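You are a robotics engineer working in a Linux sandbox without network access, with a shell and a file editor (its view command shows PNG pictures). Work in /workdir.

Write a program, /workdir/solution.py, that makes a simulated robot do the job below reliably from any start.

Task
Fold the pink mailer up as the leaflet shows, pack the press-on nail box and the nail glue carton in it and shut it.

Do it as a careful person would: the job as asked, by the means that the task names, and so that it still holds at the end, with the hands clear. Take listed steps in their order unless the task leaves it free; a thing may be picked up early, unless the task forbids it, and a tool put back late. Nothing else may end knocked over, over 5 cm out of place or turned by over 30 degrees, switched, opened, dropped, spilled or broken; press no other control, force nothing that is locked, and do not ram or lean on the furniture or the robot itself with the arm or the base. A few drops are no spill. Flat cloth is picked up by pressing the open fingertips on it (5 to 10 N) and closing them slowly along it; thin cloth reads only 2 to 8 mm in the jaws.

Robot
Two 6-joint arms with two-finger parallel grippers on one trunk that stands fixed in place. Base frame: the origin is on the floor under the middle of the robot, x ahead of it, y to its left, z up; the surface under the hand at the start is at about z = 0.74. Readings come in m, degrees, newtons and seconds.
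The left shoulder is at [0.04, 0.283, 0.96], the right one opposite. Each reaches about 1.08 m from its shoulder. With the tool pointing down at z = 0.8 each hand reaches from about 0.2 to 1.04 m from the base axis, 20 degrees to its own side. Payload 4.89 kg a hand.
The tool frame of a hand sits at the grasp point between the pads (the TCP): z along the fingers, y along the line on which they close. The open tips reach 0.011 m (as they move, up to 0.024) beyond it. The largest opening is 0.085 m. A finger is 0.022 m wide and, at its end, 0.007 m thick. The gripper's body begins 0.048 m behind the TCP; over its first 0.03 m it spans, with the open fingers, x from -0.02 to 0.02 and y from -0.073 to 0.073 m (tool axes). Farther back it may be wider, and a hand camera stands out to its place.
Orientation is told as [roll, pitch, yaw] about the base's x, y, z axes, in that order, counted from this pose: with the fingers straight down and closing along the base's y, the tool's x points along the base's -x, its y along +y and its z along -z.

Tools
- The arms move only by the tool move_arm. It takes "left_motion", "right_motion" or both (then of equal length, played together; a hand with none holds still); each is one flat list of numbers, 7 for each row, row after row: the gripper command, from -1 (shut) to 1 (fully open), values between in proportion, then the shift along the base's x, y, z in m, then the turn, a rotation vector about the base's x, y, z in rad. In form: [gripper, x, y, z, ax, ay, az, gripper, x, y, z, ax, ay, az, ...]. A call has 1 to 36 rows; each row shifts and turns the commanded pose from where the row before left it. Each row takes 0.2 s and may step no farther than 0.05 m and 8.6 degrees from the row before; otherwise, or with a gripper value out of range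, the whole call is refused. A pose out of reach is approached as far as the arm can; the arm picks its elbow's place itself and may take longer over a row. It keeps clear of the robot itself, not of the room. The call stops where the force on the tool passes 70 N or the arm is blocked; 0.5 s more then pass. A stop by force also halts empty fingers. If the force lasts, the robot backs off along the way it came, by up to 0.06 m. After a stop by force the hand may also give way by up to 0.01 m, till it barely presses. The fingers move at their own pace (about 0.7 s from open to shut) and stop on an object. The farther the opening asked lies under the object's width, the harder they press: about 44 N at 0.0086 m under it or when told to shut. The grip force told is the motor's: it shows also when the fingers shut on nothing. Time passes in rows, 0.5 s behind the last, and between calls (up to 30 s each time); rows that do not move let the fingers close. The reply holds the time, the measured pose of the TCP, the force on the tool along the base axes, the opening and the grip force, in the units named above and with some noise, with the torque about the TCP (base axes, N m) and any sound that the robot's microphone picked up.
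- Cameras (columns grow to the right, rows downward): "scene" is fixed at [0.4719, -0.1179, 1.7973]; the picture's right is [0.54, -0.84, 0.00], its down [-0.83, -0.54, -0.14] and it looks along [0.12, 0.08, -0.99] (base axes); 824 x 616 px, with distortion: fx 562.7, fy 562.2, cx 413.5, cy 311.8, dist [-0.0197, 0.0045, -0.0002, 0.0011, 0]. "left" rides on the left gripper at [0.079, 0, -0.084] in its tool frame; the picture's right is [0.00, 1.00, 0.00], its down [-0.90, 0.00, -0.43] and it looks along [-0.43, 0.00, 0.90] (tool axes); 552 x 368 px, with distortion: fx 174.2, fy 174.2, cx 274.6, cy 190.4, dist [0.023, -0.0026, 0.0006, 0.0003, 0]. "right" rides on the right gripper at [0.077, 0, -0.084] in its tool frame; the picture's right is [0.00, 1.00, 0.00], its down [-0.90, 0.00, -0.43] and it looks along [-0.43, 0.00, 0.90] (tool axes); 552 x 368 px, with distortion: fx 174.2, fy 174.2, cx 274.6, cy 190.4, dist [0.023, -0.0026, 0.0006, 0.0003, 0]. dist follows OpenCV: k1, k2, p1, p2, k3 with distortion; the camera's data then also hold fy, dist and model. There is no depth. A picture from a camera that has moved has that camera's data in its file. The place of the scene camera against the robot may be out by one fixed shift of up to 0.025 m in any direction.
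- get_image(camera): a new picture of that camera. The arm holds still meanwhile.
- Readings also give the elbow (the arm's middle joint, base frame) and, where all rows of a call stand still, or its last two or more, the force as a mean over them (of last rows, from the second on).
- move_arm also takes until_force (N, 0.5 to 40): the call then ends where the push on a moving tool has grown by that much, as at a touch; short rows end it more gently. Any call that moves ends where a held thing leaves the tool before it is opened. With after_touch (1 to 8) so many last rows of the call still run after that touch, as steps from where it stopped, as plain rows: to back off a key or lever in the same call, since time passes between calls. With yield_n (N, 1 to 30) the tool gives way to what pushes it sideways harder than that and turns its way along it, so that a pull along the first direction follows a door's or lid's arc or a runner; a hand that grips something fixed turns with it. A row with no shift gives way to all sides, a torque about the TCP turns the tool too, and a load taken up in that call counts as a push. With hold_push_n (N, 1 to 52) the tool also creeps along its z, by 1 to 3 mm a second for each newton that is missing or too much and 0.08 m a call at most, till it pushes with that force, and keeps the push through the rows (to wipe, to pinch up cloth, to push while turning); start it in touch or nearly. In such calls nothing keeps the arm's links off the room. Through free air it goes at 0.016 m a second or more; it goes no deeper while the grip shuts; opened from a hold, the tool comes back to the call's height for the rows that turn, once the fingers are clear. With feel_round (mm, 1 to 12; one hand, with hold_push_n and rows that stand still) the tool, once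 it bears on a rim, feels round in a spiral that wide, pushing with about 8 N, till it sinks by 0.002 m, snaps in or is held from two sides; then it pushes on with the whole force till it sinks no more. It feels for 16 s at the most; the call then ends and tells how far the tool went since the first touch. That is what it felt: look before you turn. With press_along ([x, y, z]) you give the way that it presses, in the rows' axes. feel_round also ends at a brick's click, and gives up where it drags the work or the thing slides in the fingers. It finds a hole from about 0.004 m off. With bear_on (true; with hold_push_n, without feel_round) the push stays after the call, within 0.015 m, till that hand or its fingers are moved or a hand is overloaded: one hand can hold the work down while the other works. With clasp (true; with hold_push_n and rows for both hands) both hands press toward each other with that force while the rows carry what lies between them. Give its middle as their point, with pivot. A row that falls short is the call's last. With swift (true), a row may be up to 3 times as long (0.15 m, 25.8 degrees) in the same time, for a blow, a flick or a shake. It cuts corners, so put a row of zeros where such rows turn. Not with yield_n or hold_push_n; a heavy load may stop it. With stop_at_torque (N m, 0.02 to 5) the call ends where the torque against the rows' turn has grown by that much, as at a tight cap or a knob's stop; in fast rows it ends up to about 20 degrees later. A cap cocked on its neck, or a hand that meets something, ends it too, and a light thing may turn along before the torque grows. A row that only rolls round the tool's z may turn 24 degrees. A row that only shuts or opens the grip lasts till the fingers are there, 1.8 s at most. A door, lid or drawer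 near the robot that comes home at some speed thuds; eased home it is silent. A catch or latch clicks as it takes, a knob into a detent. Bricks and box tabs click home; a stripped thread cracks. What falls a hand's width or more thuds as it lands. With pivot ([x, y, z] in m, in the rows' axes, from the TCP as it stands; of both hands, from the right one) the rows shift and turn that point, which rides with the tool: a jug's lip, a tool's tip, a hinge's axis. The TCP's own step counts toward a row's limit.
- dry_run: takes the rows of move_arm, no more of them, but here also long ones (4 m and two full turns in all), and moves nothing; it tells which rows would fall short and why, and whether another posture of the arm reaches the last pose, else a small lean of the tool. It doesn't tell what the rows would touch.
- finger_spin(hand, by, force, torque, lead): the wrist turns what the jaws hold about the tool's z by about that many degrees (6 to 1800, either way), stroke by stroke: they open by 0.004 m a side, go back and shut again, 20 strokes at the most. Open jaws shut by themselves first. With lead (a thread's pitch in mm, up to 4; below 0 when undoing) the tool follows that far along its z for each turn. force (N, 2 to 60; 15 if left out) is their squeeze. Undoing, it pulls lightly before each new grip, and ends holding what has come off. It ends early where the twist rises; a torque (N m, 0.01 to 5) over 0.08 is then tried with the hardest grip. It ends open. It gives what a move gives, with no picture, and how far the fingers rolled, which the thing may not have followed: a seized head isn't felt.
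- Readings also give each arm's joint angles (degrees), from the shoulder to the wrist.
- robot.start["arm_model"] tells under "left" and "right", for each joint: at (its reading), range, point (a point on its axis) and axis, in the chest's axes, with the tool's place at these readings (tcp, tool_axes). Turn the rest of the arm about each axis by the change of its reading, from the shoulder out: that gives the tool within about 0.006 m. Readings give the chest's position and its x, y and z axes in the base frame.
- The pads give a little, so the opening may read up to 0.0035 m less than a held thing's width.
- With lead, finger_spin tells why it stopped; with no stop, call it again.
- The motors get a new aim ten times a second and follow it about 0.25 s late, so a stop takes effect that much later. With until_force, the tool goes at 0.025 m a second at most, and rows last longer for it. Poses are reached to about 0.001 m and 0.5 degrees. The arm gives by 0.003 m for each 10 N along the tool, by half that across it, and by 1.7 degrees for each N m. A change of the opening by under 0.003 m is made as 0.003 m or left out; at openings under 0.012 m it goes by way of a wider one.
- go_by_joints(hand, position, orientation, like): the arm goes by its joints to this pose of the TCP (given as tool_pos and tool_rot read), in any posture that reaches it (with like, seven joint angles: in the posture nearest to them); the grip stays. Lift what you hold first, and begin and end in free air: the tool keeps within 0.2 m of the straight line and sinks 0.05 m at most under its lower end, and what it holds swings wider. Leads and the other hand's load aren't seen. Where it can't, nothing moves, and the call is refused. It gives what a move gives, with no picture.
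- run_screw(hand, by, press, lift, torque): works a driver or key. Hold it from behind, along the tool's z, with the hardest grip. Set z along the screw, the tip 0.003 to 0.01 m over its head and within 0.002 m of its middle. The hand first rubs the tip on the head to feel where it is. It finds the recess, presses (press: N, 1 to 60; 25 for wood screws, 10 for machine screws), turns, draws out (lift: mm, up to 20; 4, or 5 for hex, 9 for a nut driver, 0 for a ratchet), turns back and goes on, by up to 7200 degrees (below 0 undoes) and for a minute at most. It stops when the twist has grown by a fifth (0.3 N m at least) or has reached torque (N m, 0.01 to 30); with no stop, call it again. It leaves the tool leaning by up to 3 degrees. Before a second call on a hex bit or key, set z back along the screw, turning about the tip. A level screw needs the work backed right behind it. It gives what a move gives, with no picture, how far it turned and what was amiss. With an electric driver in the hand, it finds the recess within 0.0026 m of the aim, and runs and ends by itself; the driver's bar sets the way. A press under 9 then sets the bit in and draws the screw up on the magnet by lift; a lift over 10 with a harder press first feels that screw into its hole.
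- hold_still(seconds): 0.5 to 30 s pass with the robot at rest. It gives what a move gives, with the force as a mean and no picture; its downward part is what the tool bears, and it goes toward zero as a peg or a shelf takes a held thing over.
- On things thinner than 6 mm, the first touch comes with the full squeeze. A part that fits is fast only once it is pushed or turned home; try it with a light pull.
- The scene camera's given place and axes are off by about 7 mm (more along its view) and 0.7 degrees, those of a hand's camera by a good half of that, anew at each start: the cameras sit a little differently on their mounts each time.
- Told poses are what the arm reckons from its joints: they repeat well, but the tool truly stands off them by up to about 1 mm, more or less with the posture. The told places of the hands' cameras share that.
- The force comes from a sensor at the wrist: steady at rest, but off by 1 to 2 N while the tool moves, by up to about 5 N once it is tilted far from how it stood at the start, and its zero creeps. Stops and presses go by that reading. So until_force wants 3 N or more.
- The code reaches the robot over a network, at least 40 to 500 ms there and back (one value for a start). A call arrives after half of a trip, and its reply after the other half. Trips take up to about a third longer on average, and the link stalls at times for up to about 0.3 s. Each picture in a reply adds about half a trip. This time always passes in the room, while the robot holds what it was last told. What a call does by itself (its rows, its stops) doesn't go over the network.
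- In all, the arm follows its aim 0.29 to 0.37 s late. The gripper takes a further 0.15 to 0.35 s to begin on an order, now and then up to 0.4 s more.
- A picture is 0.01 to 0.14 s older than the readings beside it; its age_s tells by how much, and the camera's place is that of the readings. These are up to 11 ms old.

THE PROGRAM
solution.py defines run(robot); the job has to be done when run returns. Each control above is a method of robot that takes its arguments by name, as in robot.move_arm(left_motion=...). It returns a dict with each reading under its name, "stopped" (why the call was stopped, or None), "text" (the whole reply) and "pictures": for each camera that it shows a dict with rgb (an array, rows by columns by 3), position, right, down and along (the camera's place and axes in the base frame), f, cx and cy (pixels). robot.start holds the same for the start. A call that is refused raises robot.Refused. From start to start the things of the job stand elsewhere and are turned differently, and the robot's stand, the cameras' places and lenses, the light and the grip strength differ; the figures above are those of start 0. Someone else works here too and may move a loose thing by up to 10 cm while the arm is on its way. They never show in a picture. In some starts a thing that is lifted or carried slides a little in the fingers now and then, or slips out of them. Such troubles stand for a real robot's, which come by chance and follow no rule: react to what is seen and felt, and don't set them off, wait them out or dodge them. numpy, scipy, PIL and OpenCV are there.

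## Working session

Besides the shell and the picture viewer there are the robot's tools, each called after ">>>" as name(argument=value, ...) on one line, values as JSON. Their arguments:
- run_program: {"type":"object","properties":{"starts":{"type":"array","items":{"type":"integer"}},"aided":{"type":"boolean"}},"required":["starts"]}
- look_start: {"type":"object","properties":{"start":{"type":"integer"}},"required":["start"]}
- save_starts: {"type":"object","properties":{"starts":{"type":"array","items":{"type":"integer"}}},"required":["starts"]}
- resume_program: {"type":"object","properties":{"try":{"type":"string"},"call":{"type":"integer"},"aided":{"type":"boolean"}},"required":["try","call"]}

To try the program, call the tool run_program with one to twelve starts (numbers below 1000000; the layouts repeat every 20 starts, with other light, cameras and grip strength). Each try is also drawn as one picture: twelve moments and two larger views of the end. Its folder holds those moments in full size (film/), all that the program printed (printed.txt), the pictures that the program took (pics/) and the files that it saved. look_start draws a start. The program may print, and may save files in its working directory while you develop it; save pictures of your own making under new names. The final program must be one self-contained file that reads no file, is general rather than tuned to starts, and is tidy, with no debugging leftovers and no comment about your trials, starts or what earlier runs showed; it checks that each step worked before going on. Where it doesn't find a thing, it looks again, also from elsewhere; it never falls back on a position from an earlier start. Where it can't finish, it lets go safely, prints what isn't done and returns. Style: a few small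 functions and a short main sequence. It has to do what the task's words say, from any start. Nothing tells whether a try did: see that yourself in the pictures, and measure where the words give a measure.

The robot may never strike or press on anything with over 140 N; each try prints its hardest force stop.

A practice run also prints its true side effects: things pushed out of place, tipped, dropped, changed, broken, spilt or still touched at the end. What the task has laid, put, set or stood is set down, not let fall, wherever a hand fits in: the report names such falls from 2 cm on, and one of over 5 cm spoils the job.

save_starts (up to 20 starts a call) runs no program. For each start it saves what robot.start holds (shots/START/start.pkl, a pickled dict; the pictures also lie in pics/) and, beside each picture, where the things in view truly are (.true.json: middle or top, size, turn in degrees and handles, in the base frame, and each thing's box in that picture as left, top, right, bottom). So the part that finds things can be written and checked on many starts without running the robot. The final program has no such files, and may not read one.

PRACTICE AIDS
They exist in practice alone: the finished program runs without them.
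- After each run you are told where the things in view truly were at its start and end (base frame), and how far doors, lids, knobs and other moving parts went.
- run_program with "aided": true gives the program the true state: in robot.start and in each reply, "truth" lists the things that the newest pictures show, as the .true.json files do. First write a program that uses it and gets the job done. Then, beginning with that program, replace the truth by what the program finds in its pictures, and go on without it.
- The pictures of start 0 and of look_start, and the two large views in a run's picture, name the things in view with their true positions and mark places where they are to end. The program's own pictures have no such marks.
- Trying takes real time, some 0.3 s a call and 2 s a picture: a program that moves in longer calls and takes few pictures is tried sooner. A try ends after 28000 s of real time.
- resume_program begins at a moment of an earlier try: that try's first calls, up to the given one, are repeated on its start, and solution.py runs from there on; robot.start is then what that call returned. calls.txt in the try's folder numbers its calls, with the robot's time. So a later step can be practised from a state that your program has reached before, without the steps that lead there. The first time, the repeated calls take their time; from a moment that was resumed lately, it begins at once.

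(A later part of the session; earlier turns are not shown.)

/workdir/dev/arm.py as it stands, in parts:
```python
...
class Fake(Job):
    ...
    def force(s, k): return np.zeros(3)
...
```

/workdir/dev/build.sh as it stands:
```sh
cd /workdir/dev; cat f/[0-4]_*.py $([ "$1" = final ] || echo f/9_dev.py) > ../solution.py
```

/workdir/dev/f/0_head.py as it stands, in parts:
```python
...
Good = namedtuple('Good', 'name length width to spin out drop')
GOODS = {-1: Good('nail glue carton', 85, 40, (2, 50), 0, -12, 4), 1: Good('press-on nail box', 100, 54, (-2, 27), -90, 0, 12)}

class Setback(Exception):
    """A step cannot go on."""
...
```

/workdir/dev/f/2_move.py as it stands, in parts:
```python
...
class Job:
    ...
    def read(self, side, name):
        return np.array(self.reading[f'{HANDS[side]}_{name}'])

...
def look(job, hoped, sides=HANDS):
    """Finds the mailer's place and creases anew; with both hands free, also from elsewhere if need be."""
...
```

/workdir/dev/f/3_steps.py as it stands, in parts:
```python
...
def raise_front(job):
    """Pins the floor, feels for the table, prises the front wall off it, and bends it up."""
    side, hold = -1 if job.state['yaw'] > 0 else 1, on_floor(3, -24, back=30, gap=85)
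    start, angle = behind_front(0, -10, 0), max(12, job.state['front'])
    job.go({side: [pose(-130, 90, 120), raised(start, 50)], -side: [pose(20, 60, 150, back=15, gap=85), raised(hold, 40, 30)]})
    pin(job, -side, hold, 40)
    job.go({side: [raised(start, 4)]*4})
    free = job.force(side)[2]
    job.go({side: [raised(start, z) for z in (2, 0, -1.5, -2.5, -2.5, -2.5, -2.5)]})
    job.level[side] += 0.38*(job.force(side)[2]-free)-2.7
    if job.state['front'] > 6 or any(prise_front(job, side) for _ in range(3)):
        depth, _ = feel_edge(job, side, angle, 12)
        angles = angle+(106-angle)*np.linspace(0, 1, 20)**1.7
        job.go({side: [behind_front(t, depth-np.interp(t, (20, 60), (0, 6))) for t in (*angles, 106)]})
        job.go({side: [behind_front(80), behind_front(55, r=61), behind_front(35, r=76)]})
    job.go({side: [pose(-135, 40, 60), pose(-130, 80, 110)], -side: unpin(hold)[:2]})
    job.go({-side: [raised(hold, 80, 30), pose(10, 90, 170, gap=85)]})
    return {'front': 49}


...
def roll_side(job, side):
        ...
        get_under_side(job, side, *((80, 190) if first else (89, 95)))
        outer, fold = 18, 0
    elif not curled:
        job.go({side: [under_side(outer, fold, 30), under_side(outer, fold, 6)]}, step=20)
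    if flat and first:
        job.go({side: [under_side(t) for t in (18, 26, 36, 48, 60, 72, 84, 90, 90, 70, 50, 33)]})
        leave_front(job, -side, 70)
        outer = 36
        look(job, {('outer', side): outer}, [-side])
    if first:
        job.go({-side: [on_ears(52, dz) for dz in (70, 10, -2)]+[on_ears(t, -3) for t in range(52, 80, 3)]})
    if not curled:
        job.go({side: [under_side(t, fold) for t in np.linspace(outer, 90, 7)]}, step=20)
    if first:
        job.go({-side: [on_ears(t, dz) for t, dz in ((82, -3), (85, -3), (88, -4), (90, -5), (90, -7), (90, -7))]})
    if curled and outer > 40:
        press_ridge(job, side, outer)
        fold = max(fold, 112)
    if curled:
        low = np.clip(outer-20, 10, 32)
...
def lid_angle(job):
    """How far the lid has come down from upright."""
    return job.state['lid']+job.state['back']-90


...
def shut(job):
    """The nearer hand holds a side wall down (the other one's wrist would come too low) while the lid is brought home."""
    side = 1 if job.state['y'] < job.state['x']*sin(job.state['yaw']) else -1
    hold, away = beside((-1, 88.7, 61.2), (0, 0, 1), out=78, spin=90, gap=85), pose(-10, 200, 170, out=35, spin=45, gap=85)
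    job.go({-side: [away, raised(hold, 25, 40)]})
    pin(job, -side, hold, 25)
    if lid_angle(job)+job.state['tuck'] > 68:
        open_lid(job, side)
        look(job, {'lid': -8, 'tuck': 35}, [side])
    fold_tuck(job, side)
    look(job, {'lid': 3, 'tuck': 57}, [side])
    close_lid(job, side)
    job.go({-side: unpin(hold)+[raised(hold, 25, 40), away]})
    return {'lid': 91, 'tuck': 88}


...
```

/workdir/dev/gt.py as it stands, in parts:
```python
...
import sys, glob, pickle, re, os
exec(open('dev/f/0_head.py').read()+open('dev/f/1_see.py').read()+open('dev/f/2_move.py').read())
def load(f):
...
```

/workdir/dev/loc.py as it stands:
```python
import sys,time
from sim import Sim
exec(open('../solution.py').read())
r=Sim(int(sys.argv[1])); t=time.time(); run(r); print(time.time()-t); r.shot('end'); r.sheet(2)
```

```bash
cd /workdir; for s in 21 26 34; do echo == $s; awk '/^survey/{f=1} /^raise_back/{f=0} f' runs/037_start$s/trace.txt | cut -c1-140 | grep -vE 'views_from|mounts|feel_edge|carry|take_front|raise_back' | sed -E 's/ t[0-9.]+ / /; s/stopped in row.*//; s/ o[0-9.]+ g[0-9]+//g' | tr '\n' ';' ; echo; done; for r in runs/03[457]_start*; do echo ${r##*/} $(grep -E '^(survey| edge| prise)' $r/trace.txt | sed -E 's/survey c.* t[0-9]+ ([^ ]+) .*/\1/; s/prise //; s/level //; s/edge //; s/True/T/; s/False/F/'); done
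```

```text
== 21
survey c9 p6 505,-14,-32 q0.96 [-1.1 -0.6 +0.4];10 raise_front:489 | F[0,0,0] | F[0,0,2];11 pin:448 | F[0,0,0] | F[0,0,2];12 pin:450 | F[0,0,0] | F[-7,7,34];13 press:444 | F[1,0,0] | F[-8,8,40];14 raise_front:491 | F[0,0,0] | F[-8,8,40];15 raise_front:493 | F[-2,-4,6] | F[-7,7,40]; edge 9.5 15N;20 prise_front:479 | F[0,0,0] | F[0,3,35];21 prise_front:481 | F[0,-1,0] | F[1,3,35]; prise False level -0.2; edge 10.0 14N;25 prise_front:479 | F[0,0,0] | F[1,3,35];26 prise_front:481 | F[1,0,0] | F[1,3,35]; prise False level -0.2; edge 10.0 14N;30 prise_front:479 | F[0,-1,0] | F[1,3,35];31 prise_front:481 | F[0,0,-1] | F[1,3,35]; prise False level -0.2;32 raise_front:500 | F[0,0,0] | F[0,0,1] ; STOP 32 raise_front:500 ;33 raise_front:500 | F[0,0,-1] | F[0,0,1];34 raise_front:501 | F[0,0,0] | F[1,0,0];raise_front c37 p8 508,-15,-32 q0.97 [-1.3 -0.9 +0.1];38 raise_front:489 | F[0,0,0] | F[0,0,1];39 pin:448 | F[1,0,0] | F[0,0,2];40 pin:450 | F[1,0,0] | F[-5,6,31];41 press:444 | F[1,0,0] | F[-7,8,39];42 raise_front:491 | F[0,0,0] | F[-7,7,39];43 raise_front:493 | F[-2,0,4] | F[-6,7,39]; edge 9.0 18N;48 prise_front:479 | F[-18,1,2] | F[3,2,36];49 prise_front:481 | F[1,0,0] | F[2,3,37]; prise True level -1.2; edge 10.0 18N;53 raise_front:498 | F[-4,-1,1] | F[4,2,36];54 raise_front:499 | F[0,0,0] | F[4,3,36];55 raise_front:500 | F[0,1,-1] | F[0,0,2] ; STOP 55 raise_front:500 ;56 raise_front:500 | F[0,0,0] | F[-1,1,2];57 raise_front:501 | F[0,0,-1] | F[0,0,0];raise_front c60 p10 510,-17,-32 q0.95 [-1.6 -1.2 -0.0] F51;68 leave_front:523 | F[-1,-2,-1] | F[-4,1,1];
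== 26
survey c9 p6 427,-21,4 q0.97 [+0.6 +0.8 +0.4];10 raise_front:489 | F[-1,0,0] | F[0,0,1];11 pin:448 | F[-1,0,0] | F[0,1,1];12 pin:450 | F[-8,6,32] | F[0,1,1];13 press:444 | F[-10,7,38] | F[0,1,2];14 raise_front:491 | F[-10,7,38] | F[-1,0,1];15 raise_front:493 | F[-10,6,38] | F[-2,2,7]; edge 9.3 15N;20 prise_front:479 | F[0,1,34] | F[0,0,0];21 prise_front:481 | F[0,2,34] | F[0,0,0]; prise False level -0.4; edge 10.0 16N;25 prise_front:479 | F[1,1,34] | F[-1,0,0];26 prise_front:481 | F[1,2,33] | F[0,0,0]; prise False level -0.4; edge 11.5 17N;31 prise_front:479 | F[2,1,33] | F[0,0,0];32 prise_front:481 | F[2,1,32] | F[-1,0,0]; prise False level -0.4;33 raise_front:500 | F[-1,0,0] | F[0,0,1] ; STOP 33 raise_front:500 ;34 raise_front:500 | F[-1,0,0] | F[-1,0,0];35 raise_front:501 | F[0,0,0] | F[-1,0,1];raise_front c38 p8 431,-22,5 q0.96 [+0.2 +0.2 -0.1];39 raise_front:489 | F[-1,0,1] | F[-1,0,1];40 pin:448 | F[-1,0,1] | F[-1,0,1];41 pin:450 | F[-9,5,32] | F[0,0,1];42 press:444 | F[-11,7,40] | F[-1,0,1];43 raise_front:491 | F[-11,7,40] | F[0,0,1];44 raise_front:493 | F[-11,6,41] | F[-1,1,6]; edge 10.4 15N;49 prise_front:479 | F[0,1,34] | F[-1,0,0];50 prise_front:481 | F[0,1,34] | F[0,0,0]; prise False level -1.3; edge 12.6 20N;55 prise_front:479 | F[3,1,33] | F[-1,0,0];56 prise_front:481 | F[2,1,33] | F[0,-1,1]; prise False level -1.3; edge 14.6 20N;61 prise_front:479 | F[5,1,32] | F[-17,-2,2];62 prise_front:481 | F[4,1,33] | F[1,0,0]; prise True level -1.3; edge 15.0 19N;67 raise_front:498 | F[5,1,32] | F[-5,0,1];68 raise_front:499 | F[5,1,32] | F[0,0,0];69 raise_front:500 | F[0,0,-1] | F[-1,0,0] ; STOP 69 raise_front:500 ;70 raise_front:500 | F[-1,0,0] | F[-1,0,0];71 raise_front:501 | F[0,-1,0] | F[-1,0,0];raise_front c74 p10 436,-22,5 q0.95 [-0.9 +1.0 +0.4] F52;82 leave_front:523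 | F[1,0,1] | F[0,2,0];
== 34
survey c9 p6 563,69,-19 q0.96 [-0.4 -0.1 -0.0];10 raise_front:489 | F[1,0,0] | F[-1,0,-2];11 pin:448 | F[0,0,0] | F[-1,0,-1];12 pin:450 | F[0,0,0] | F[-8,7,28];13 press:444 | F[0,0,0] | F[-9,8,35];14 raise_front:491 | F[0,0,0] | F[-9,8,36];15 raise_front:493 | F[-2,2,7] | F[-9,7,35]; edge 7.8 14N;19 prise_front:479 | F[0,0,0] | F[-2,2,31];20 prise_front:481 | F[1,0,0] | F[-2,3,31]; prise False level -0.2; edge 10.0 15N;24 prise_front:479 | F[0,0,0] | F[1,3,30];25 prise_front:481 | F[0,1,0] | F[0,2,30]; prise False level -0.2; edge 10.0 18N;29 prise_front:479 | F[0,0,0] | F[1,2,30];30 prise_front:481 | F[1,0,0] | F[1,3,29]; prise False level -0.2;31 raise_front:500 | F[1,-1,0] | F[-1,0,-2] ; STOP 31 raise_front:500 ;32 raise_front:500 | F[0,0,0] | F[-1,0,-2];33 raise_front:501 | F[0,0,0] | F[1,0,-1];raise_front c36 p8 566,68,-19 q0.96 [-1.0 -0.3 -0.1];37 raise_front:489 | F[1,0,0] | F[-2,0,-2];38 pin:448 | F[1,0,0] | F[-1,0,-2];39 pin:450 | F[1,0,0] | F[-8,7,28];40 press:444 | F[1,0,0] | F[-9,8,32];41 press:444 | F[1,0,0] | F[-10,9,38];42 raise_front:491 | F[1,0,0] | F[-10,8,37];43 raise_front:493 | F[-2,0,4] | F[-9,8,37]; edge 7.9 16N;47 prise_front:479 | F[0,0,0] | F[-3,3,34];48 prise_front:481 | F[1,0,0] | F[-3,3,35]; prise False level -1.4; edge 9.5 19N;52 prise_front:479 | F[0,0,0] | F[0,3,34];53 prise_front:481 | F[0,0,0] | F[0,3,33]; prise False level -1.4; edge 10.0 15N;57 prise_front:479 | F[-16,1,2] | F[0,3,32];58 prise_front:481 | F[0,0,0] | F[0,3,33]; prise True level -1.4; edge 10.0 15N;62 raise_front:498 | F[-4,-1,2] | F[2,4,32];63 raise_front:499 | F[0,0,0] | F[1,3,32];64 raise_front:500 | F[0,0,0] | F[-1,0,-2] ; STOP 64 raise_front:500 ;65 raise_front:500 | F[0,0,0] | F[-1,0,-2];66 raise_front:501 | F[0,0,0] | F[0,0,-1];raise_front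 c69 p10 570,67,-19 q0.95 [-1.3 +0.3 -0.4] F50;77 leave_front:523 | F[-3,0,-2] | F[0,0,-2];
034_start1 506,-15,-32 7.0 16N 7.7 15N T 0.3 8.0 17N
034_start10 535,-61,-22 7.3 17N 8.0 16N T -0.1 9.0 17N
034_start12 540,90,16 7.0 13N 9.5 19N T -1.0 10.0 16N
034_start13 558,-10,17 9.1 16N 10.0 16N T 0.1 10.0 16N
034_start2 452,-51,-2 8.3 14N 10.0 18N T -0.7 10.0 17N
035_start11 423,66,-46 6.9 17N T 0.4 8.3 16N
035_start13 558,-10,17 9.1 17N F 0.4 10.0 17N T 0.4 10.0 18N
035_start20 594,-44,-5 11.0 18N T -1.0 11.7 17N
035_start25 499,54,14 7.8 14N F 0.3 10.0 16N F 0.3 11.7 16N T 0.3 12.9 17N
035_start27 392,-58,-24 10.0 16N T 0.6 10.0 18N
035_start29 503,-51,-1 11.5 14N F -0.9 14.4 16N T -0.9 14.8 16N
035_start36 445,19,-6 7.8 16N T -1.0 9.9 15N
035_start37 610,26,-21 8.0 17N F 0.8 10.0 16N T 0.8 10.0 16N
035_start38 454,-38,32 7.3 15N T 0.4 10.0 17N
035_start39 511,-145,-12 10.3 17N T -0.3 10.0 15N
035_start4 513,-122,49 7.6 17N T 0.0 9.1 18N
035_start8 513,83,-13 10.3 15N T 0.5 11.5 17N
037_start13 558,-10,17 9.2 15N T -0.3 10.0 16N
037_start21 505,-14,-32 9.5 15N F -0.2 10.0 14N F -0.2 10.0 14N F -0.2 9.0 18N T -1.2 10.0 18N
037_start22 452,-51,-2 9.7 16N T -1.1 10.0 15N
037_start23 555,-54,-1 11.5 16N T -1.0 12.5 18N
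037_start26 427,-21,4 9.3 15N F -0.4 10.0 16N F -0.4 11.5 17N F -0.4 10.4 15N F -1.3 12.6 20N F -1.3 14.6 20N T -1.3 15.0 19N
037_start30 534,-62,-22 9.1 16N F 0.5 10.0 15N T 0.5 10.0 17N
037_start32 539,90,16 9.0 16N T -1.0 10.0 16N
037_start34 563,69,-19 7.8 14N F -0.2 10.0 15N F -0.2 10.0 18N F -0.2 7.9 16N F -1.4 9.5 19N F -1.4 10.0 15N T -1.4 10.0 15N
037_start35 537,-11,9 9.4 15N T -0.3 10.0 15N
037_start37 610,26,-21 6.7 16N F 0.7 8.5 20N T 0.7 9.2 17N
037_start39 511,-145,-12 9.7 15N T -1.3 11.5 17N
037_start44 514,-124,49 8.7 18N F 0.4 10.0 17N T 0.4 10.0 17N
```

```bash
cd /workdir; python3 - <<'E'
s=open('dev/f/3_steps.py').read()
def rep(a,b):
    global s
    assert s.count(a)==1,a
    s=s.replace(a,b)
rep("0.38*(job.force(side)[2]-free)-2.7","0.38*(job.force(side)[2]-free)-3.2")
rep("""        look(job, {('outer', side): outer}, [-side])
""","""        look(job, {('outer', side): outer}, [-side])
        if job.state['outer', side] < 15:
            raise Setback('the side flap did not come up')
""")
rep("""        look(job, {'lid': -8, 'tuck': 35}, [side])
""","""        look(job, {'lid': -8, 'tuck': 35}, [side])
    if lid_angle(job)+job.state['tuck'] > 75:
        raise Setback('the lid did not come up')
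""")
open('dev/f/3_steps.py','w').write(s)
h=open('dev/f/0_head.py').read().replace("(-2, 27), -90","(-2, 29), -90"); open('dev/f/0_head.py','w').write(h)
E
sh dev/build.sh; cd dev; OMP_NUM_THREADS=1 python3 a1.py shut; python3 loc.py 18 2>&1 | cut -c1-170 | tail -50
```

```text
shut 560 90 0 wrist1 131 (-1, 'fold_tuck') [ 29.  50.   0. 106. 229.  89. -81.]
shut 450 45 0 wrist1 131 (-1, 'fold_tuck') [ 31.  46.   0. 125. 243.  91. -80.]
   sing 560 -1 0 (-1, 'shut') [ -6.  38.   0. 122. 134.  13.  63.]
  good1 span550 z17 s5.16 [225.0, 233.0, 44.0] err +0 +0 -0 z17 tilt0
  good-1 span550 z17 s1.38 [-151.0, 350.0, -42.0] err +0 +1 -0 z17 tilt0
survey c9 p6 t8 454,-39,32 q1.00 [+0.1 +0.0 -0.1]
 mounts [1.9, -2.2, 6.1, -0.0, -0.0, 0.1, 2.1, -2.7, 6.1, 0.1, -0.0, 0.0]
 edge 7.4 16N
 prise True level -0.5
 edge 7.2 17N
raise_front c30 p8 t47 455,-39,32 q0.99 [+0.1 -0.2 -0.0] F50
raise_back. c40 p9 t68 426,-64,-23 q0.99 [-0.9 -0.5 +0.1]
   [sim 79.8] contact left_body / tuck flap 0.3 N
raise_back c50 p11 t88 427,-63,-22 q0.98 [+0.0 -0.1 +0.0] B62
centre c57 p13 t100 491,-66,-0 q0.99 [+0.0 -0.1 -0.0]
bend_front c67 p15 t118 491,-66,-0 q0.98 [+0.1 -0.1 -0.1] F64
fold_ears1 c77 p17 t142 492,-66,-0 q0.98 [-0.0 -0.1 -0.0] lFE81/85 lBE79
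fold_ears-1 c87 p19 t166 493,-66,-0 q0.97 [+0.0 -0.1 -0.1] rFE81/85 rBE79
   [sim 175.5] contact right inner wall / right_fola 1.4 N
roll_side-1. c96 p20 t185 494,-66,-0 q0.97 [-0.1 -0.3 -0.1] rO41
   [sim 188.2] contact left_fola / lid 0.4 N
   [sim 188.4] contact left_cpla / lid 0.3 N
   [sim 188.6] contact left lid wing / left_cpla 0.6 N
   [sim 206.2] right tabs click
   [sim 209.6] contact right outer wall / right_knkb 9.6 N
   [sim 215.4] contact front wall / right_knka 2.1 N
roll_side-1 c113 p22 t223 CLICK 496,-66,-3 q0.96 [-0.8 -0.0 -0.1] F87 B86 rFE91 rBE90 rO88 rT89 rI92
   [sim 238.2] contact left front ear / left_knkb 3.0 N
   [sim 242.0] contact left inner wall / left_cplb 4.5 N
   [sim 243.1] contact left inner wall / left_folb 5.5 N
   [sim 260.2] left tabs click
   [sim 267.2] contact left wall top / left_palm 4.4 N
roll_side1 c135 p24 t278 CLICK 496,-65,-3 q0.96 [-0.7 +0.1 -0.1] lFE91 lBE90 lO88 lT89/93 lI92/86
   [sim 284.6] contact right_knkb / tuck flap 0.5 N
lean_lid c141 p26 t292 495,-65,-3 q0.97 [-0.7 +0.0 -0.1] L-9
  good-1 span520 z17 s1.39 [35.0, 347.0, -77.0] err +0 +1 -0 z17 tilt0
  good-1 span130 z17 s1.43 [35.0, 347.0, -77.0] err +0 +1 -0 z17 tilt0
  good-1 span30 z86 s1.04 [2.0, 49.0, -0.0] err +1 +1 +0 z86 tilt12
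  good-1 span70 z20 s1.22 [1.0, 50.0, -0.0] err -0 +0 +0 z20 tilt0
pack-1 c157 p32 t315 495,-66,-3 q0.97 [-0.8 -0.0 -0.1]
  good1 span520 z17 s5.20 [3.0, 348.0, 80.0] err +0 +0 -0 z17 tilt0
  good1 span130 z17 s5.31 [3.0, 348.0, 80.0] err +0 +0 -0 z17 tilt0
  good1 span30 z94 s5.06 [-2.0, 30.0, -90.0] err +0 +0 +0 z93 tilt0
  good1 span70 z20 s5.14 [-2.0, 29.0, -90.0] err +0 +0 +0 z20 tilt0
pack1 c173 p38 t341 496,-65,-4 q0.97 [-0.8 +0.0 -0.0]
fold_wing1 c181 p40 t358 496,-66,-4 q0.97 [-0.8 -0.1 -0.0] lW86/94
fold_wing-1 c189 p42 t375 497,-65,-4 q0.99 [-0.7 +0.0 -0.1] rW87/94
shut. c199 p43 t400 497,-65,-4 q0.98 [-0.9 -0.1 -0.1] L11 tuck58 rT89/94 rI92/86
shut c208 p45 t422 497,-65,-4 q0.98 [-0.8 +0.0 -0.2] L98/92 tuck88 rT89 rI92
The mailer is folded, packed and shut.
126.46725273132324
```

```bash
cd /workdir; cp dev/f/3_steps.py dev/steps_038.py
```

```text
(no output)
```

>>> run_program(starts=[112,114,119,106,116,101,100,103,109,111,104,108], aided=false)

```text
start 112: the program ran to its end; ended at 534 s after 226 calls; force stops 0; side effects: none; picture: runs/038_start112/film.png
truly, at the start (base frame, m): pink mailer middle [0.54, 0.089, 0.741], turned -75.0 degrees; press-on nail box middle [0.607, 0.443, 0.748], turned 168.0 degrees; pink mailer inside top [0.544, 0.09, 0.743], turned -75.0 degrees; nail glue carton middle [0.607, -0.286, 0.748], turned -69.0 degrees; pink mailer left inner wall middle [0.49, 0.27, 0.741], turned to 0.0 degrees (shut 90.0, open 0.0); pink mailer left wall top middle [0.498, 0.239, 0.741], turned to 0.0 degrees (shut 90.0, open 0.0); pink mailer left outer wall middle [0.507, 0.207, 0.741], turned to -0.0 degrees (shut 90.0, open 0.0); pink mailer left back ear middle [0.589, 0.22, 0.741], turned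 to 0.0 degrees (shut 90.0, open 0.0); pink mailer right inner wall middle [0.59, -0.093, 0.741], turned to 0.0 degrees (shut 90.0, open 0.0); pink mailer right wall top middle [0.581, -0.062, 0.741], turned to 0.0 degrees (shut 90.0, open 0.0); pink mailer right outer wall middle [0.572, -0.03, 0.741], turned to -0.0 degrees (shut 90.0, open 0.0); pink mailer right front ear middle [0.491, -0.043, 0.741], turned to -0.0 degrees (shut 90.0, open 0.0); pink mailer left front ear middle [0.43, 0.177, 0.741], turned to -0.0 degrees (shut 90.0, open 0.0); pink mailer right back ear middle [0.649, 0.001, 0.741], turned to 0.0 degrees (shut 90.0, open 0.0); pink mailer left lid wing middle [0.672, 0.233, 0.741], turned to 0.0 degrees (shut 90.0, open 0.0); pink mailer front wall middle [0.46, 0.067, 0.741], turned to 0.0 degrees (shut 90.0, open 0.0)
truly, at the end (base frame, m): pink mailer middle [0.506, 0.084, 0.741], turned -90.0 degrees; pink mailer right wall top middle [0.506, -0.007, 0.801], turned to 82.8 degrees (shut 90.0, open 0.0); pink mailer left wall top middle [0.507, 0.174, 0.801], turned to 85.9 degrees (shut 90.0, open 0.0); pink mailer right lid wing middle [0.506, 0.002, 0.777], turned to 91.8 degrees (shut 90.0, open 0.0); pink mailer left lid wing middle [0.507, 0.165, 0.777], turned to 91.2 degrees (shut 90.0, open 0.0); pink mailer left front ear middle [0.476, 0.174, 0.77], turned to 89.5 degrees (shut 90.0, open 0.0); pink mailer right inner wall middle [0.506, -0.003, 0.772], turned to 96.5 degrees (shut 90.0, open 0.0); pink mailer right outer wall middle [0.506, -0.01, 0.771], turned to 89.6 degrees (shut 90.0, open 0.0); pink mailer left outer wall middle [0.507, 0.177, 0.771], turned to 89.5 degrees (shut 90.0, open 0.0); pink mailer left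 inner wall middle [0.507, 0.17, 0.772], turned to 93.4 degrees (shut 90.0, open 0.0); pink mailer lid middle [0.506, 0.084, 0.798], turned to 91.2 degrees (shut 90.0, open 0.0); pink mailer front wall middle [0.452, 0.084, 0.771], turned to 89.2 degrees (shut 90.0, open 0.0); pink mailer tuck flap middle [0.455, 0.084, 0.77], turned to 88.3 degrees (shut 90.0, open 0.0); pink mailer back wall middle [0.56, 0.083, 0.771], turned to 91.2 degrees (shut 90.0, open 0.0)
truly, parts that move: pink mailer left inner wall turns from 90 (shut) to 0 (open) degrees: 0 at the start, 0 to 104.7 on the way, 93.4 at the end; pink mailer left wall top turns from 90 (shut) to 0 (open) degrees: 0 at the start, 0 to 95.7 on the way, 85.9 at the end; pink mailer left outer wall turns from 90 (shut) to 0 (open) degrees: -0 at the start, -0 to 90.4 on the way, 89.5 at the end; pink mailer left back ear turns from 90 (shut) to 0 (open) degrees: 0 at the start, 0 to 90 on the way, 89.5 at the end; pink mailer right inner wall turns from 90 (shut) to 0 (open) degrees: 0 at the start, 0 to 109.4 on the way, 96.5 at the end; pink mailer right wall top turns from 90 (shut) to 0 (open) degrees: 0 at the start, 0 to 99 on the way, 82.8 at the end; pink mailer right outer wall turns from 90 (shut) to 0 (open) degrees: -0 at the start, -0 to 90.4 on the way, 89.6 at the end; pink mailer right front ear turns from 90 (shut) to 0 (open) degrees: -0 at the start, -0 to 89.9 on the way, 89.5 at the end

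start 114: the program ran to its end; ended at 570 s after 253 calls; force stops 0; side effects: none; picture: runs/038_start114/film.png
truly, at the start (base frame, m): pink mailer middle [0.563, 0.069, 0.741], turned -109.0 degrees; press-on nail box middle [0.64, 0.359, 0.748], turned 20.0 degrees; pink mailer inside top [0.567, 0.068, 0.743], turned -109.0 degrees; nail glue carton middle [0.629, -0.221, 0.748], turned -159.0 degrees; pink mailer right wall top middle [0.513, -0.079, 0.741], turned to 0.0 degrees (shut 90.0, open 0.0); pink mailer right inner wall middle [0.502, -0.109, 0.741], turned to 0.0 degrees (shut 90.0, open 0.0); pink mailer right outer wall middle [0.523, -0.047, 0.741], turned to -0.0 degrees (shut 90.0, open 0.0); pink mailer right back ear middle [0.604, -0.065, 0.741], turned to 0.0 degrees (shut 90.0, open 0.0); pink mailer right front ear middle [0.449, -0.012, 0.741], turned to -0.0 degrees (shut 90.0, open 0.0); pink mailer right lid wing middle [0.687, -0.083, 0.741], turned to 0.0 degrees (shut 90.0, open 0.0); pink mailer left front ear middle [0.522, 0.203, 0.741], turned to -0.0 degrees (shut 90.0, open 0.0); pink mailer left inner wall middle [0.624, 0.247, 0.741], turned to 0.0 degrees (shut 90.0, open 0.0); pink mailer left wall top middle [0.614, 0.216, 0.741], turned to 0.0 degrees (shut 90.0, open 0.0); pink mailer back wall middle [0.642, 0.042, 0.741], turned to -0.0 degrees (shut 90.0, open 0.0); pink mailer left outer wall middle [0.603, 0.185, 0.741], turned to -0.0 degrees (shut 90.0, open 0.0); pink mailer lid middle [0.72, 0.015, 0.741], turned to -0.0 degrees (shut 90.0, open 0.0)
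truly, at the end (base frame, m): pink mailer right wall top middle [0.519, -0.019, 0.801], turned to 88.6 degrees (shut 90.0, open 0.0); pink mailer left wall top middle [0.527, 0.161, 0.8], turned to 94.9 degrees (shut 90.0, open 0.0); pink mailer left lid wing middle [0.527, 0.152, 0.777], turned to 91.1 degrees (shut 90.0, open 0.0); pink mailer right lid wing middle [0.52, -0.011, 0.777], turned to 90.9 degrees (shut 90.0, open 0.0); pink mailer left outer wall middle [0.527, 0.164, 0.771], turned to 89.6 degrees (shut 90.0, open 0.0); pink mailer right outer wall middle [0.519, -0.022, 0.771], turned to 89.5 degrees (shut 90.0, open 0.0); pink mailer right inner wall middle [0.519, -0.015, 0.772], turned to 90.7 degrees (shut 90.0, open 0.0); pink mailer left inner wall middle [0.527, 0.158, 0.771], turned to 85.5 degrees (shut 90.0, open 0.0); pink mailer lid middle [0.523, 0.071, 0.798], turned to 91.3 degrees (shut 90.0, open 0.0); pink mailer front wall middle [0.468, 0.073, 0.771], turned to 89.2 degrees (shut 90.0, open 0.0); pink mailer tuck flap middle [0.471, 0.073, 0.77], turned to 88.3 degrees (shut 90.0, open 0.0); pink mailer back wall middle [0.576, 0.069, 0.771], turned to 91.2 degrees (shut 90.0, open 0.0)
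truly, parts that move: pink mailer right wall top turns from 90 (shut) to 0 (open) degrees: 0 at the start, 0 to 99 on the way, 88.6 at the end; pink mailer right inner wall turns from 90 (shut) to 0 (open) degrees: 0 at the start, 0 to 108.7 on the way, 90.7 at the end; pink mailer right outer wall turns from 90 (shut) to 0 (open) degrees: -0 at the start, -0 to 90.4 on the way, 89.5 at the end; pink mailer right back ear turns from 90 (shut) to 0 (open) degrees: 0 at the start, 0 to 89.9 on the way, 89.5 at the end; pink mailer right front ear turns from 90 (shut) to 0 (open) degrees: -0 at the start, -0 to 89.9 on the way, 89.5 at the end; pink mailer right lid wing turns from 90 (shut) to 0 (open) degrees: 0 at the start, -2.4 to 172 on the way, 90.9 at the end; pink mailer left front ear turns from 90 (shut) to 0 (open) degrees: -0 at the start, -0.1 to 89.8 on the way, 89.5 at the end; pink mailer left inner wall turns from 90 (shut) to 0 (open) degrees: 0 at the start, 0 to 116.3 on the way, 85.5 at the end

start 119: the program ran to its end; ended at 564 s after 227 calls; force stops 0; side effects: none; picture: runs/038_start119/film.png
truly, at the start (base frame, m): pink mailer middle [0.512, -0.145, 0.741], turned -102.0 degrees; press-on nail box middle [0.543, 0.294, 0.748], turned 94.0 degrees; pink mailer inside top [0.516, -0.146, 0.743], turned -102.0 degrees; nail glue carton middle [0.578, -0.366, 0.748], turned -103.0 degrees; pink mailer right inner wall middle [0.473, -0.329, 0.741], turned to 0.0 degrees (shut 90.0, open 0.0); pink mailer right wall top middle [0.48, -0.297, 0.741], turned to 0.0 degrees (shut 90.0, open 0.0); pink mailer right outer wall middle [0.487, -0.265, 0.741], turned to -0.0 degrees (shut 90.0, open 0.0); pink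 mailer right back ear middle [0.569, -0.273, 0.741], turned to 0.0 degrees (shut 90.0, open 0.0); pink mailer right front ear middle [0.408, -0.239, 0.741], turned to -0.0 degrees (shut 90.0, open 0.0); pink mailer right lid wing middle [0.653, -0.281, 0.741], turned to 0.0 degrees (shut 90.0, open 0.0); pink mailer back wall middle [0.594, -0.162, 0.741], turned to -0.0 degrees (shut 90.0, open 0.0); pink mailer lid middle [0.674, -0.179, 0.741], turned to -0.0 degrees (shut 90.0, open 0.0); pink mailer front wall middle [0.431, -0.128, 0.741], turned to 0.0 degrees (shut 90.0, open 0.0); pink mailer left inner wall middle [0.551, 0.039, 0.741], turned to 0.0 degrees (shut 90.0, open 0.0); pink mailer left wall top middle [0.545, 0.008, 0.741], turned to 0.0 degrees (shut 90.0, open 0.0); pink mailer tuck flap middle [0.751, -0.196, 0.741], turned to -0.0 degrees (shut 90.0, open 0.0)
truly, at the end (base frame, m): pink mailer left wall top middle [0.502, 0.06, 0.8], turned to 92.0 degrees (shut 90.0, open 0.0); pink mailer right wall top middle [0.496, -0.12, 0.8], turned to 94.9 degrees (shut 90.0, open 0.0); pink mailer left lid wing middle [0.502, 0.051, 0.777], turned to 91.9 degrees (shut 90.0, open 0.0); pink mailer right lid wing middle [0.497, -0.111, 0.777], turned to 91.5 degrees (shut 90.0, open 0.0); pink mailer left outer wall middle [0.502, 0.064, 0.771], turned to 89.5 degrees (shut 90.0, open 0.0); pink mailer right outer wall middle [0.496, -0.123, 0.771], turned to 89.6 degrees (shut 90.0, open 0.0); pink mailer left inner wall middle [0.502, 0.057, 0.771], turned to 87.3 degrees (shut 90.0, open 0.0); pink mailer right inner wall middle [0.496, -0.117, 0.771], turned to 85.5 degrees (shut 90.0, open 0.0); pink mailer lid middle [0.499, -0.03, 0.798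], turned to 91.3 degrees (shut 90.0, open 0.0); pink mailer front wall middle [0.445, -0.028, 0.771], turned to 89.2 degrees (shut 90.0, open 0.0); pink mailer tuck flap middle [0.448, -0.028, 0.77], turned to 88.3 degrees (shut 90.0, open 0.0); pink mailer back wall middle [0.552, -0.031, 0.771], turned to 91.2 degrees (shut 90.0, open 0.0)
truly, parts that move: pink mailer right inner wall turns from 90 (shut) to 0 (open) degrees: 0 at the start, 0 to 102.2 on the way, 85.5 at the end; pink mailer right wall top turns from 90 (shut) to 0 (open) degrees: 0 at the start, 0 to 98.3 on the way, 94.9 at the end; pink mailer right outer wall turns from 90 (shut) to 0 (open) degrees: -0 at the start, -0 to 90.6 on the way, 89.6 at the end; pink mailer right back ear turns from 90 (shut) to 0 (open) degrees: 0 at the start, 0 to 93.1 on the way, 89.5 at the end; pink mailer right front ear turns from 90 (shut) to 0 (open) degrees: -0 at the start, -0 to 93.9 on the way, 89.5 at the end; pink mailer right lid wing turns from 90 (shut) to 0 (open) degrees: 0 at the start, 0 to 172 on the way, 91.5 at the end; pink mailer back wall turns from 90 (shut) to 0 (open) degrees: -0 at the start, -0 to 124.1 on the way, 91.2 at the end; pink mailer lid turns from 90 (shut) to 0 (open) degrees: -0 at the start, -34.8 to 91.3 on the way, 91.3 at the end

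start 106: the program ran to its end; ended at 581 s after 219 calls; force stops 0; side effects: none; picture: runs/038_start106/film.png
truly, at the start (base frame, m): pink mailer middle [0.426, -0.022, 0.741], turned -86.0 degrees; press-on nail box middle [0.494, 0.344, 0.748], turned -94.0 degrees; pink mailer inside top [0.43, -0.022, 0.743], turned -86.0 degrees; nail glue carton middle [0.451, -0.345, 0.748], turned 81.0 degrees; pink mailer right lid wing middle [0.6, -0.113, 0.741], turned to 0.0 degrees (shut 90.0, open 0.0); pink mailer right back ear middle [0.517, -0.129, 0.741], turned to 0.0 degrees (shut 90.0, open 0.0); pink mailer right inner wall middle [0.441, -0.21, 0.741], turned to 0.0 degrees (shut 90.0, open 0.0); pink mailer right wall top middle [0.438, -0.177, 0.741], turned to 0.0 degrees (shut 90.0, open 0.0); pink mailer left lid wing middle [0.584, 0.094, 0.741], turned to 0.0 degrees (shut 90.0, open 0.0); pink mailer right outer wall middle [0.436, -0.145, 0.741], turned to -0.0 degrees (shut 90.0, open 0.0); pink mailer left back ear middle [0.5, 0.098, 0.741], turned to 0.0 degrees (shut 90.0, open 0.0); pink mailer lid middle [0.591, -0.009, 0.741], turned to -0.0 degrees (shut 90.0, open 0.0); leaflet middle [0.816, 0.028, 0.873], turned -79.0 degrees; pink mailer back wall middle [0.51, -0.016, 0.741], turned to -0.0 degrees (shut 90.0, open 0.0); pink mailer left inner wall middle [0.412, 0.166, 0.741], turned to 0.0 degrees (shut 90.0, open 0.0); pink mailer tuck flap middle [0.669, -0.004, 0.741], turned to -0.0 degrees (shut 90.0, open 0.0)
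truly, at the end (base frame, m): pink mailer right wall top middle [0.497, -0.09, 0.8], turned to 92.6 degrees (shut 90.0, open 0.0); pink mailer left wall top middle [0.508, 0.09, 0.8], turned to 90.5 degrees (shut 90.0, open 0.0); pink mailer right lid wing middle [0.499, -0.081, 0.777], turned to 91.9 degrees (shut 90.0, open 0.0); pink mailer left lid wing middle [0.508, 0.081, 0.777], turned to 92.2 degrees (shut 90.0, open 0.0); pink mailer right outer wall middle [0.497, -0.094, 0.771], turned to 89.5 degrees (shut 90.0, open 0.0); pink mailer right inner wall middle [0.498, -0.086, 0.771], turned to 86.7 degrees (shut 90.0, open 0.0); pink mailer left outer wall middle [0.508, 0.093, 0.771], turned to 89.5 degrees (shut 90.0, open 0.0); pink mailer left inner wall middle [0.508, 0.086, 0.771], turned to 88.8 degrees (shut 90.0, open 0.0); pink mailer lid middle [0.503, 0.0, 0.798], turned to 91.2 degrees (shut 90.0, open 0.0); pink mailer front wall middle [0.448, 0.003, 0.771], turned to 89.2 degrees (shut 90.0, open 0.0); pink mailer tuck flap middle [0.451, 0.003, 0.77], turned to 88.3 degrees (shut 90.0, open 0.0); pink mailer back wall middle [0.556, -0.003, 0.771], turned to 91.2 degrees (shut 90.0, open 0.0); leaflet middle [0.816, 0.028, 0.873], turned -79.0 degrees
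truly, parts that move: pink mailer right lid wing turns from 90 (shut) to 0 (open) degrees: 0 at the start, -1.5 to 172 on the way, 91.9 at the end; pink mailer right back ear turns from 90 (shut) to 0 (open) degrees: 0 at the start, 0 to 93.8 on the way, 89.5 at the end; pink mailer right inner wall turns from 90 (shut) to 0 (open) degrees: 0 at the start, 0 to 106.7 on the way, 86.7 at the end; pink mailer right wall top turns from 90 (shut) to 0 (open) degrees: 0 at the start, 0 to 99 on the way, 92.6 at the end; pink mailer left lid wing turns from 90 (shut) to 0 (open) degrees: 0 at the start, 0 to 172 on the way, 92.2 at the end; pink mailer right outer wall turns from 90 (shut) to 0 (open) degrees: -0 at the start, -0 to 90.6 on the way, 89.5 at the end; pink mailer left back ear turns from 90 (shut) to 0 (open) degrees: 0 at the start, 0 to 90 on the way, 90 at the end; pink mailer lid turns from 90 (shut) to 0 (open) degrees: -0 at the start, -35.5 to 91.3 on the way, 91.2 at the end

start 116: the program ran to its end; ended at 667 s after 251 calls; force stops 0; side effects: none; picture: runs/038_start116/film.png
truly, at the start (base frame, m): pink mailer middle [0.445, 0.019, 0.741], turned -96.0 degrees; press-on nail box middle [0.507, 0.37, 0.748], turned 158.0 degrees; pink mailer inside top [0.449, 0.019, 0.743], turned -96.0 degrees; nail glue carton middle [0.521, -0.223, 0.748], turned -101.0 degrees; pink mailer left inner wall middle [0.465, 0.206, 0.741], turned to 0.0 degrees (shut 90.0, open 0.0); pink mailer left wall top middle [0.462, 0.174, 0.741], turned to 0.0 degrees (shut 90.0, open 0.0); pink mailer right lid wing middle [0.599, -0.101, 0.741], turned to 0.0 degrees (shut 90.0, open 0.0); pink mailer left back ear middle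 [0.539, 0.124, 0.741], turned to 0.0 degrees (shut 90.0, open 0.0); pink mailer left outer wall middle [0.458, 0.142, 0.741], turned to -0.0 degrees (shut 90.0, open 0.0); leaflet middle [0.863, -0.043, 0.873], turned -88.0 degrees; pink mailer left lid wing middle [0.621, 0.105, 0.741], turned to 0.0 degrees (shut 90.0, open 0.0); pink mailer right back ear middle [0.515, -0.102, 0.741], turned to 0.0 degrees (shut 90.0, open 0.0); pink mailer left front ear middle [0.376, 0.141, 0.741], turned to -0.0 degrees (shut 90.0, open 0.0); pink mailer right inner wall middle [0.425, -0.168, 0.741], turned to 0.0 degrees (shut 90.0, open 0.0); pink mailer tuck flap middle [0.687, -0.007, 0.741], turned to -0.0 degrees (shut 90.0, open 0.0); pink mailer right wall top middle [0.428, -0.136, 0.741], turned to 0.0 degrees (shut 90.0, open 0.0)
truly, at the end (base frame, m): pink mailer middle [0.513, 0.072, 0.741], turned -96.0 degrees; pink mailer right wall top middle [0.504, -0.018, 0.801], turned to 85.6 degrees (shut 90.0, open 0.0); pink mailer left wall top middle [0.522, 0.162, 0.801], turned to 81.0 degrees (shut 90.0, open 0.0); pink mailer right lid wing middle [0.506, -0.009, 0.777], turned to 91.4 degrees (shut 90.0, open 0.0); pink mailer left lid wing middle [0.522, 0.153, 0.777], turned to 91.9 degrees (shut 90.0, open 0.0); pink mailer left front ear middle [0.491, 0.165, 0.77], turned to 89.5 degrees (shut 90.0, open 0.0); pink mailer right inner wall middle [0.504, -0.014, 0.772], turned to 93.7 degrees (shut 90.0, open 0.0); pink mailer right outer wall middle [0.504, -0.021, 0.771], turned to 89.5 degrees (shut 90.0, open 0.0); pink mailer left inner wall middle [0.521, 0.158, 0.773], turned to 98.2 degrees (shut 90.0, open 0.0); pink mailer left outer wall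 middle [0.522, 0.165, 0.771], turned to 89.6 degrees (shut 90.0, open 0.0); pink mailer lid middle [0.513, 0.072, 0.798], turned to 91.3 degrees (shut 90.0, open 0.0); pink mailer front wall middle [0.459, 0.077, 0.771], turned to 89.2 degrees (shut 90.0, open 0.0); pink mailer tuck flap middle [0.462, 0.077, 0.77], turned to 88.2 degrees (shut 90.0, open 0.0); pink mailer back wall middle [0.566, 0.067, 0.771], turned to 91.2 degrees (shut 90.0, open 0.0); leaflet middle [0.863, -0.043, 0.873], turned -88.0 degrees
truly, parts that move: pink mailer left inner wall turns from 90 (shut) to 0 (open) degrees: 0 at the start, 0 to 118.5 on the way, 98.2 at the end; pink mailer left wall top turns from 90 (shut) to 0 (open) degrees: 0 at the start, 0 to 91.5 on the way, 81 at the end; pink mailer right lid wing turns from 90 (shut) to 0 (open) degrees: 0 at the start, -3.4 to 172 on the way, 91.4 at the end; pink mailer left back ear turns from 90 (shut) to 0 (open) degrees: 0 at the start, 0 to 90 on the way, 89.5 at the end; pink mailer left outer wall turns from 90 (shut) to 0 (open) degrees: -0 at the start, -0 to 90.4 on the way, 89.6 at the end; pink mailer left lid wing turns from 90 (shut) to 0 (open) degrees: 0 at the start, 0 to 172 on the way, 91.9 at the end; pink mailer right back ear turns from 90 (shut) to 0 (open) degrees: 0 at the start, 0 to 90 on the way, 89.5 at the end; pink mailer left front ear turns from 90 (shut) to 0 (open) degrees: -0 at the start, -0 to 90 on the way, 89.5 at the end

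start 101: the program ran to its end; ended at 562 s after 227 calls; force stops 0; side effects: none; picture: runs/038_start101/film.png
truly, at the start (base frame, m): pink mailer middle [0.506, -0.013, 0.741], turned -122.0 degrees; press-on nail box middle [0.533, 0.261, 0.748], turned -61.0 degrees; pink mailer inside top [0.509, -0.015, 0.743], turned -122.0 degrees; nail glue carton middle [0.573, -0.377, 0.748], turned 63.0 degrees; pink mailer left front ear middle [0.495, 0.127, 0.741], turned to -0.0 degrees (shut 90.0, open 0.0); pink mailer left inner wall middle [0.604, 0.147, 0.741], turned to 0.0 degrees (shut 90.0, open 0.0); pink mailer left wall top middle [0.587, 0.119, 0.741], turned to 0.0 degrees (shut 90.0, open 0.0); pink mailer right lid wing middle [0.593, -0.188, 0.741], turned to 0.0 degrees (shut 90.0, open 0.0); pink mailer left outer wall middle [0.57, 0.092, 0.741], turned to -0.0 degrees (shut 90.0, open 0.0); pink mailer tuck flap middle [0.713, -0.141, 0.741], turned to -0.0 degrees (shut 90.0, open 0.0); pink mailer lid middle [0.647, -0.1, 0.741], turned to -0.0 degrees (shut 90.0, open 0.0); pink mailer right back ear middle [0.516, -0.153, 0.741], turned to 0.0 degrees (shut 90.0, open 0.0); pink mailer left back ear middle [0.635, 0.04, 0.741], turned to 0.0 degrees (shut 90.0, open 0.0); pink mailer front wall middle [0.435, 0.03, 0.741], turned to 0.0 degrees (shut 90.0, open 0.0); leaflet middle [0.917, -0.165, 0.873], turned -100.0 degrees; pink mailer back wall middle [0.577, -0.057, 0.741], turned to -0.0 degrees (shut 90.0, open 0.0)
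truly, at the end (base frame, m): pink mailer right wall top middle [0.494, -0.139, 0.8], turned to 91.0 degrees (shut 90.0, open 0.0); pink mailer left wall top middle [0.502, 0.041, 0.8], turned to 92.1 degrees (shut 90.0, open 0.0); pink mailer right lid wing middle [0.495, -0.13, 0.777], turned to 91.3 degrees (shut 90.0, open 0.0); pink mailer left lid wing middle [0.502, 0.032, 0.777], turned to 91.5 degrees (shut 90.0, open 0.0); pink mailer right outer wall middle [0.494, -0.142, 0.771], turned to 89.5 degrees (shut 90.0, open 0.0); pink mailer right inner wall middle [0.494, -0.135, 0.771], turned to 88.3 degrees (shut 90.0, open 0.0); pink mailer left outer wall middle [0.502, 0.045, 0.771], turned to 89.5 degrees (shut 90.0, open 0.0); pink mailer left inner wall middle [0.501, 0.037, 0.771], turned to 87.2 degrees (shut 90.0, open 0.0); pink mailer lid middle [0.498, -0.049, 0.798], turned to 91.3 degrees (shut 90.0, open 0.0); pink mailer front wall middle [0.443, -0.047, 0.771], turned to 89.2 degrees (shut 90.0, open 0.0); pink mailer tuck flap middle [0.446, -0.047, 0.77], turned to 88.2 degrees (shut 90.0, open 0.0); pink mailer back wall middle [0.551, -0.051, 0.771], turned to 91.1 degrees (shut 90.0, open 0.0)
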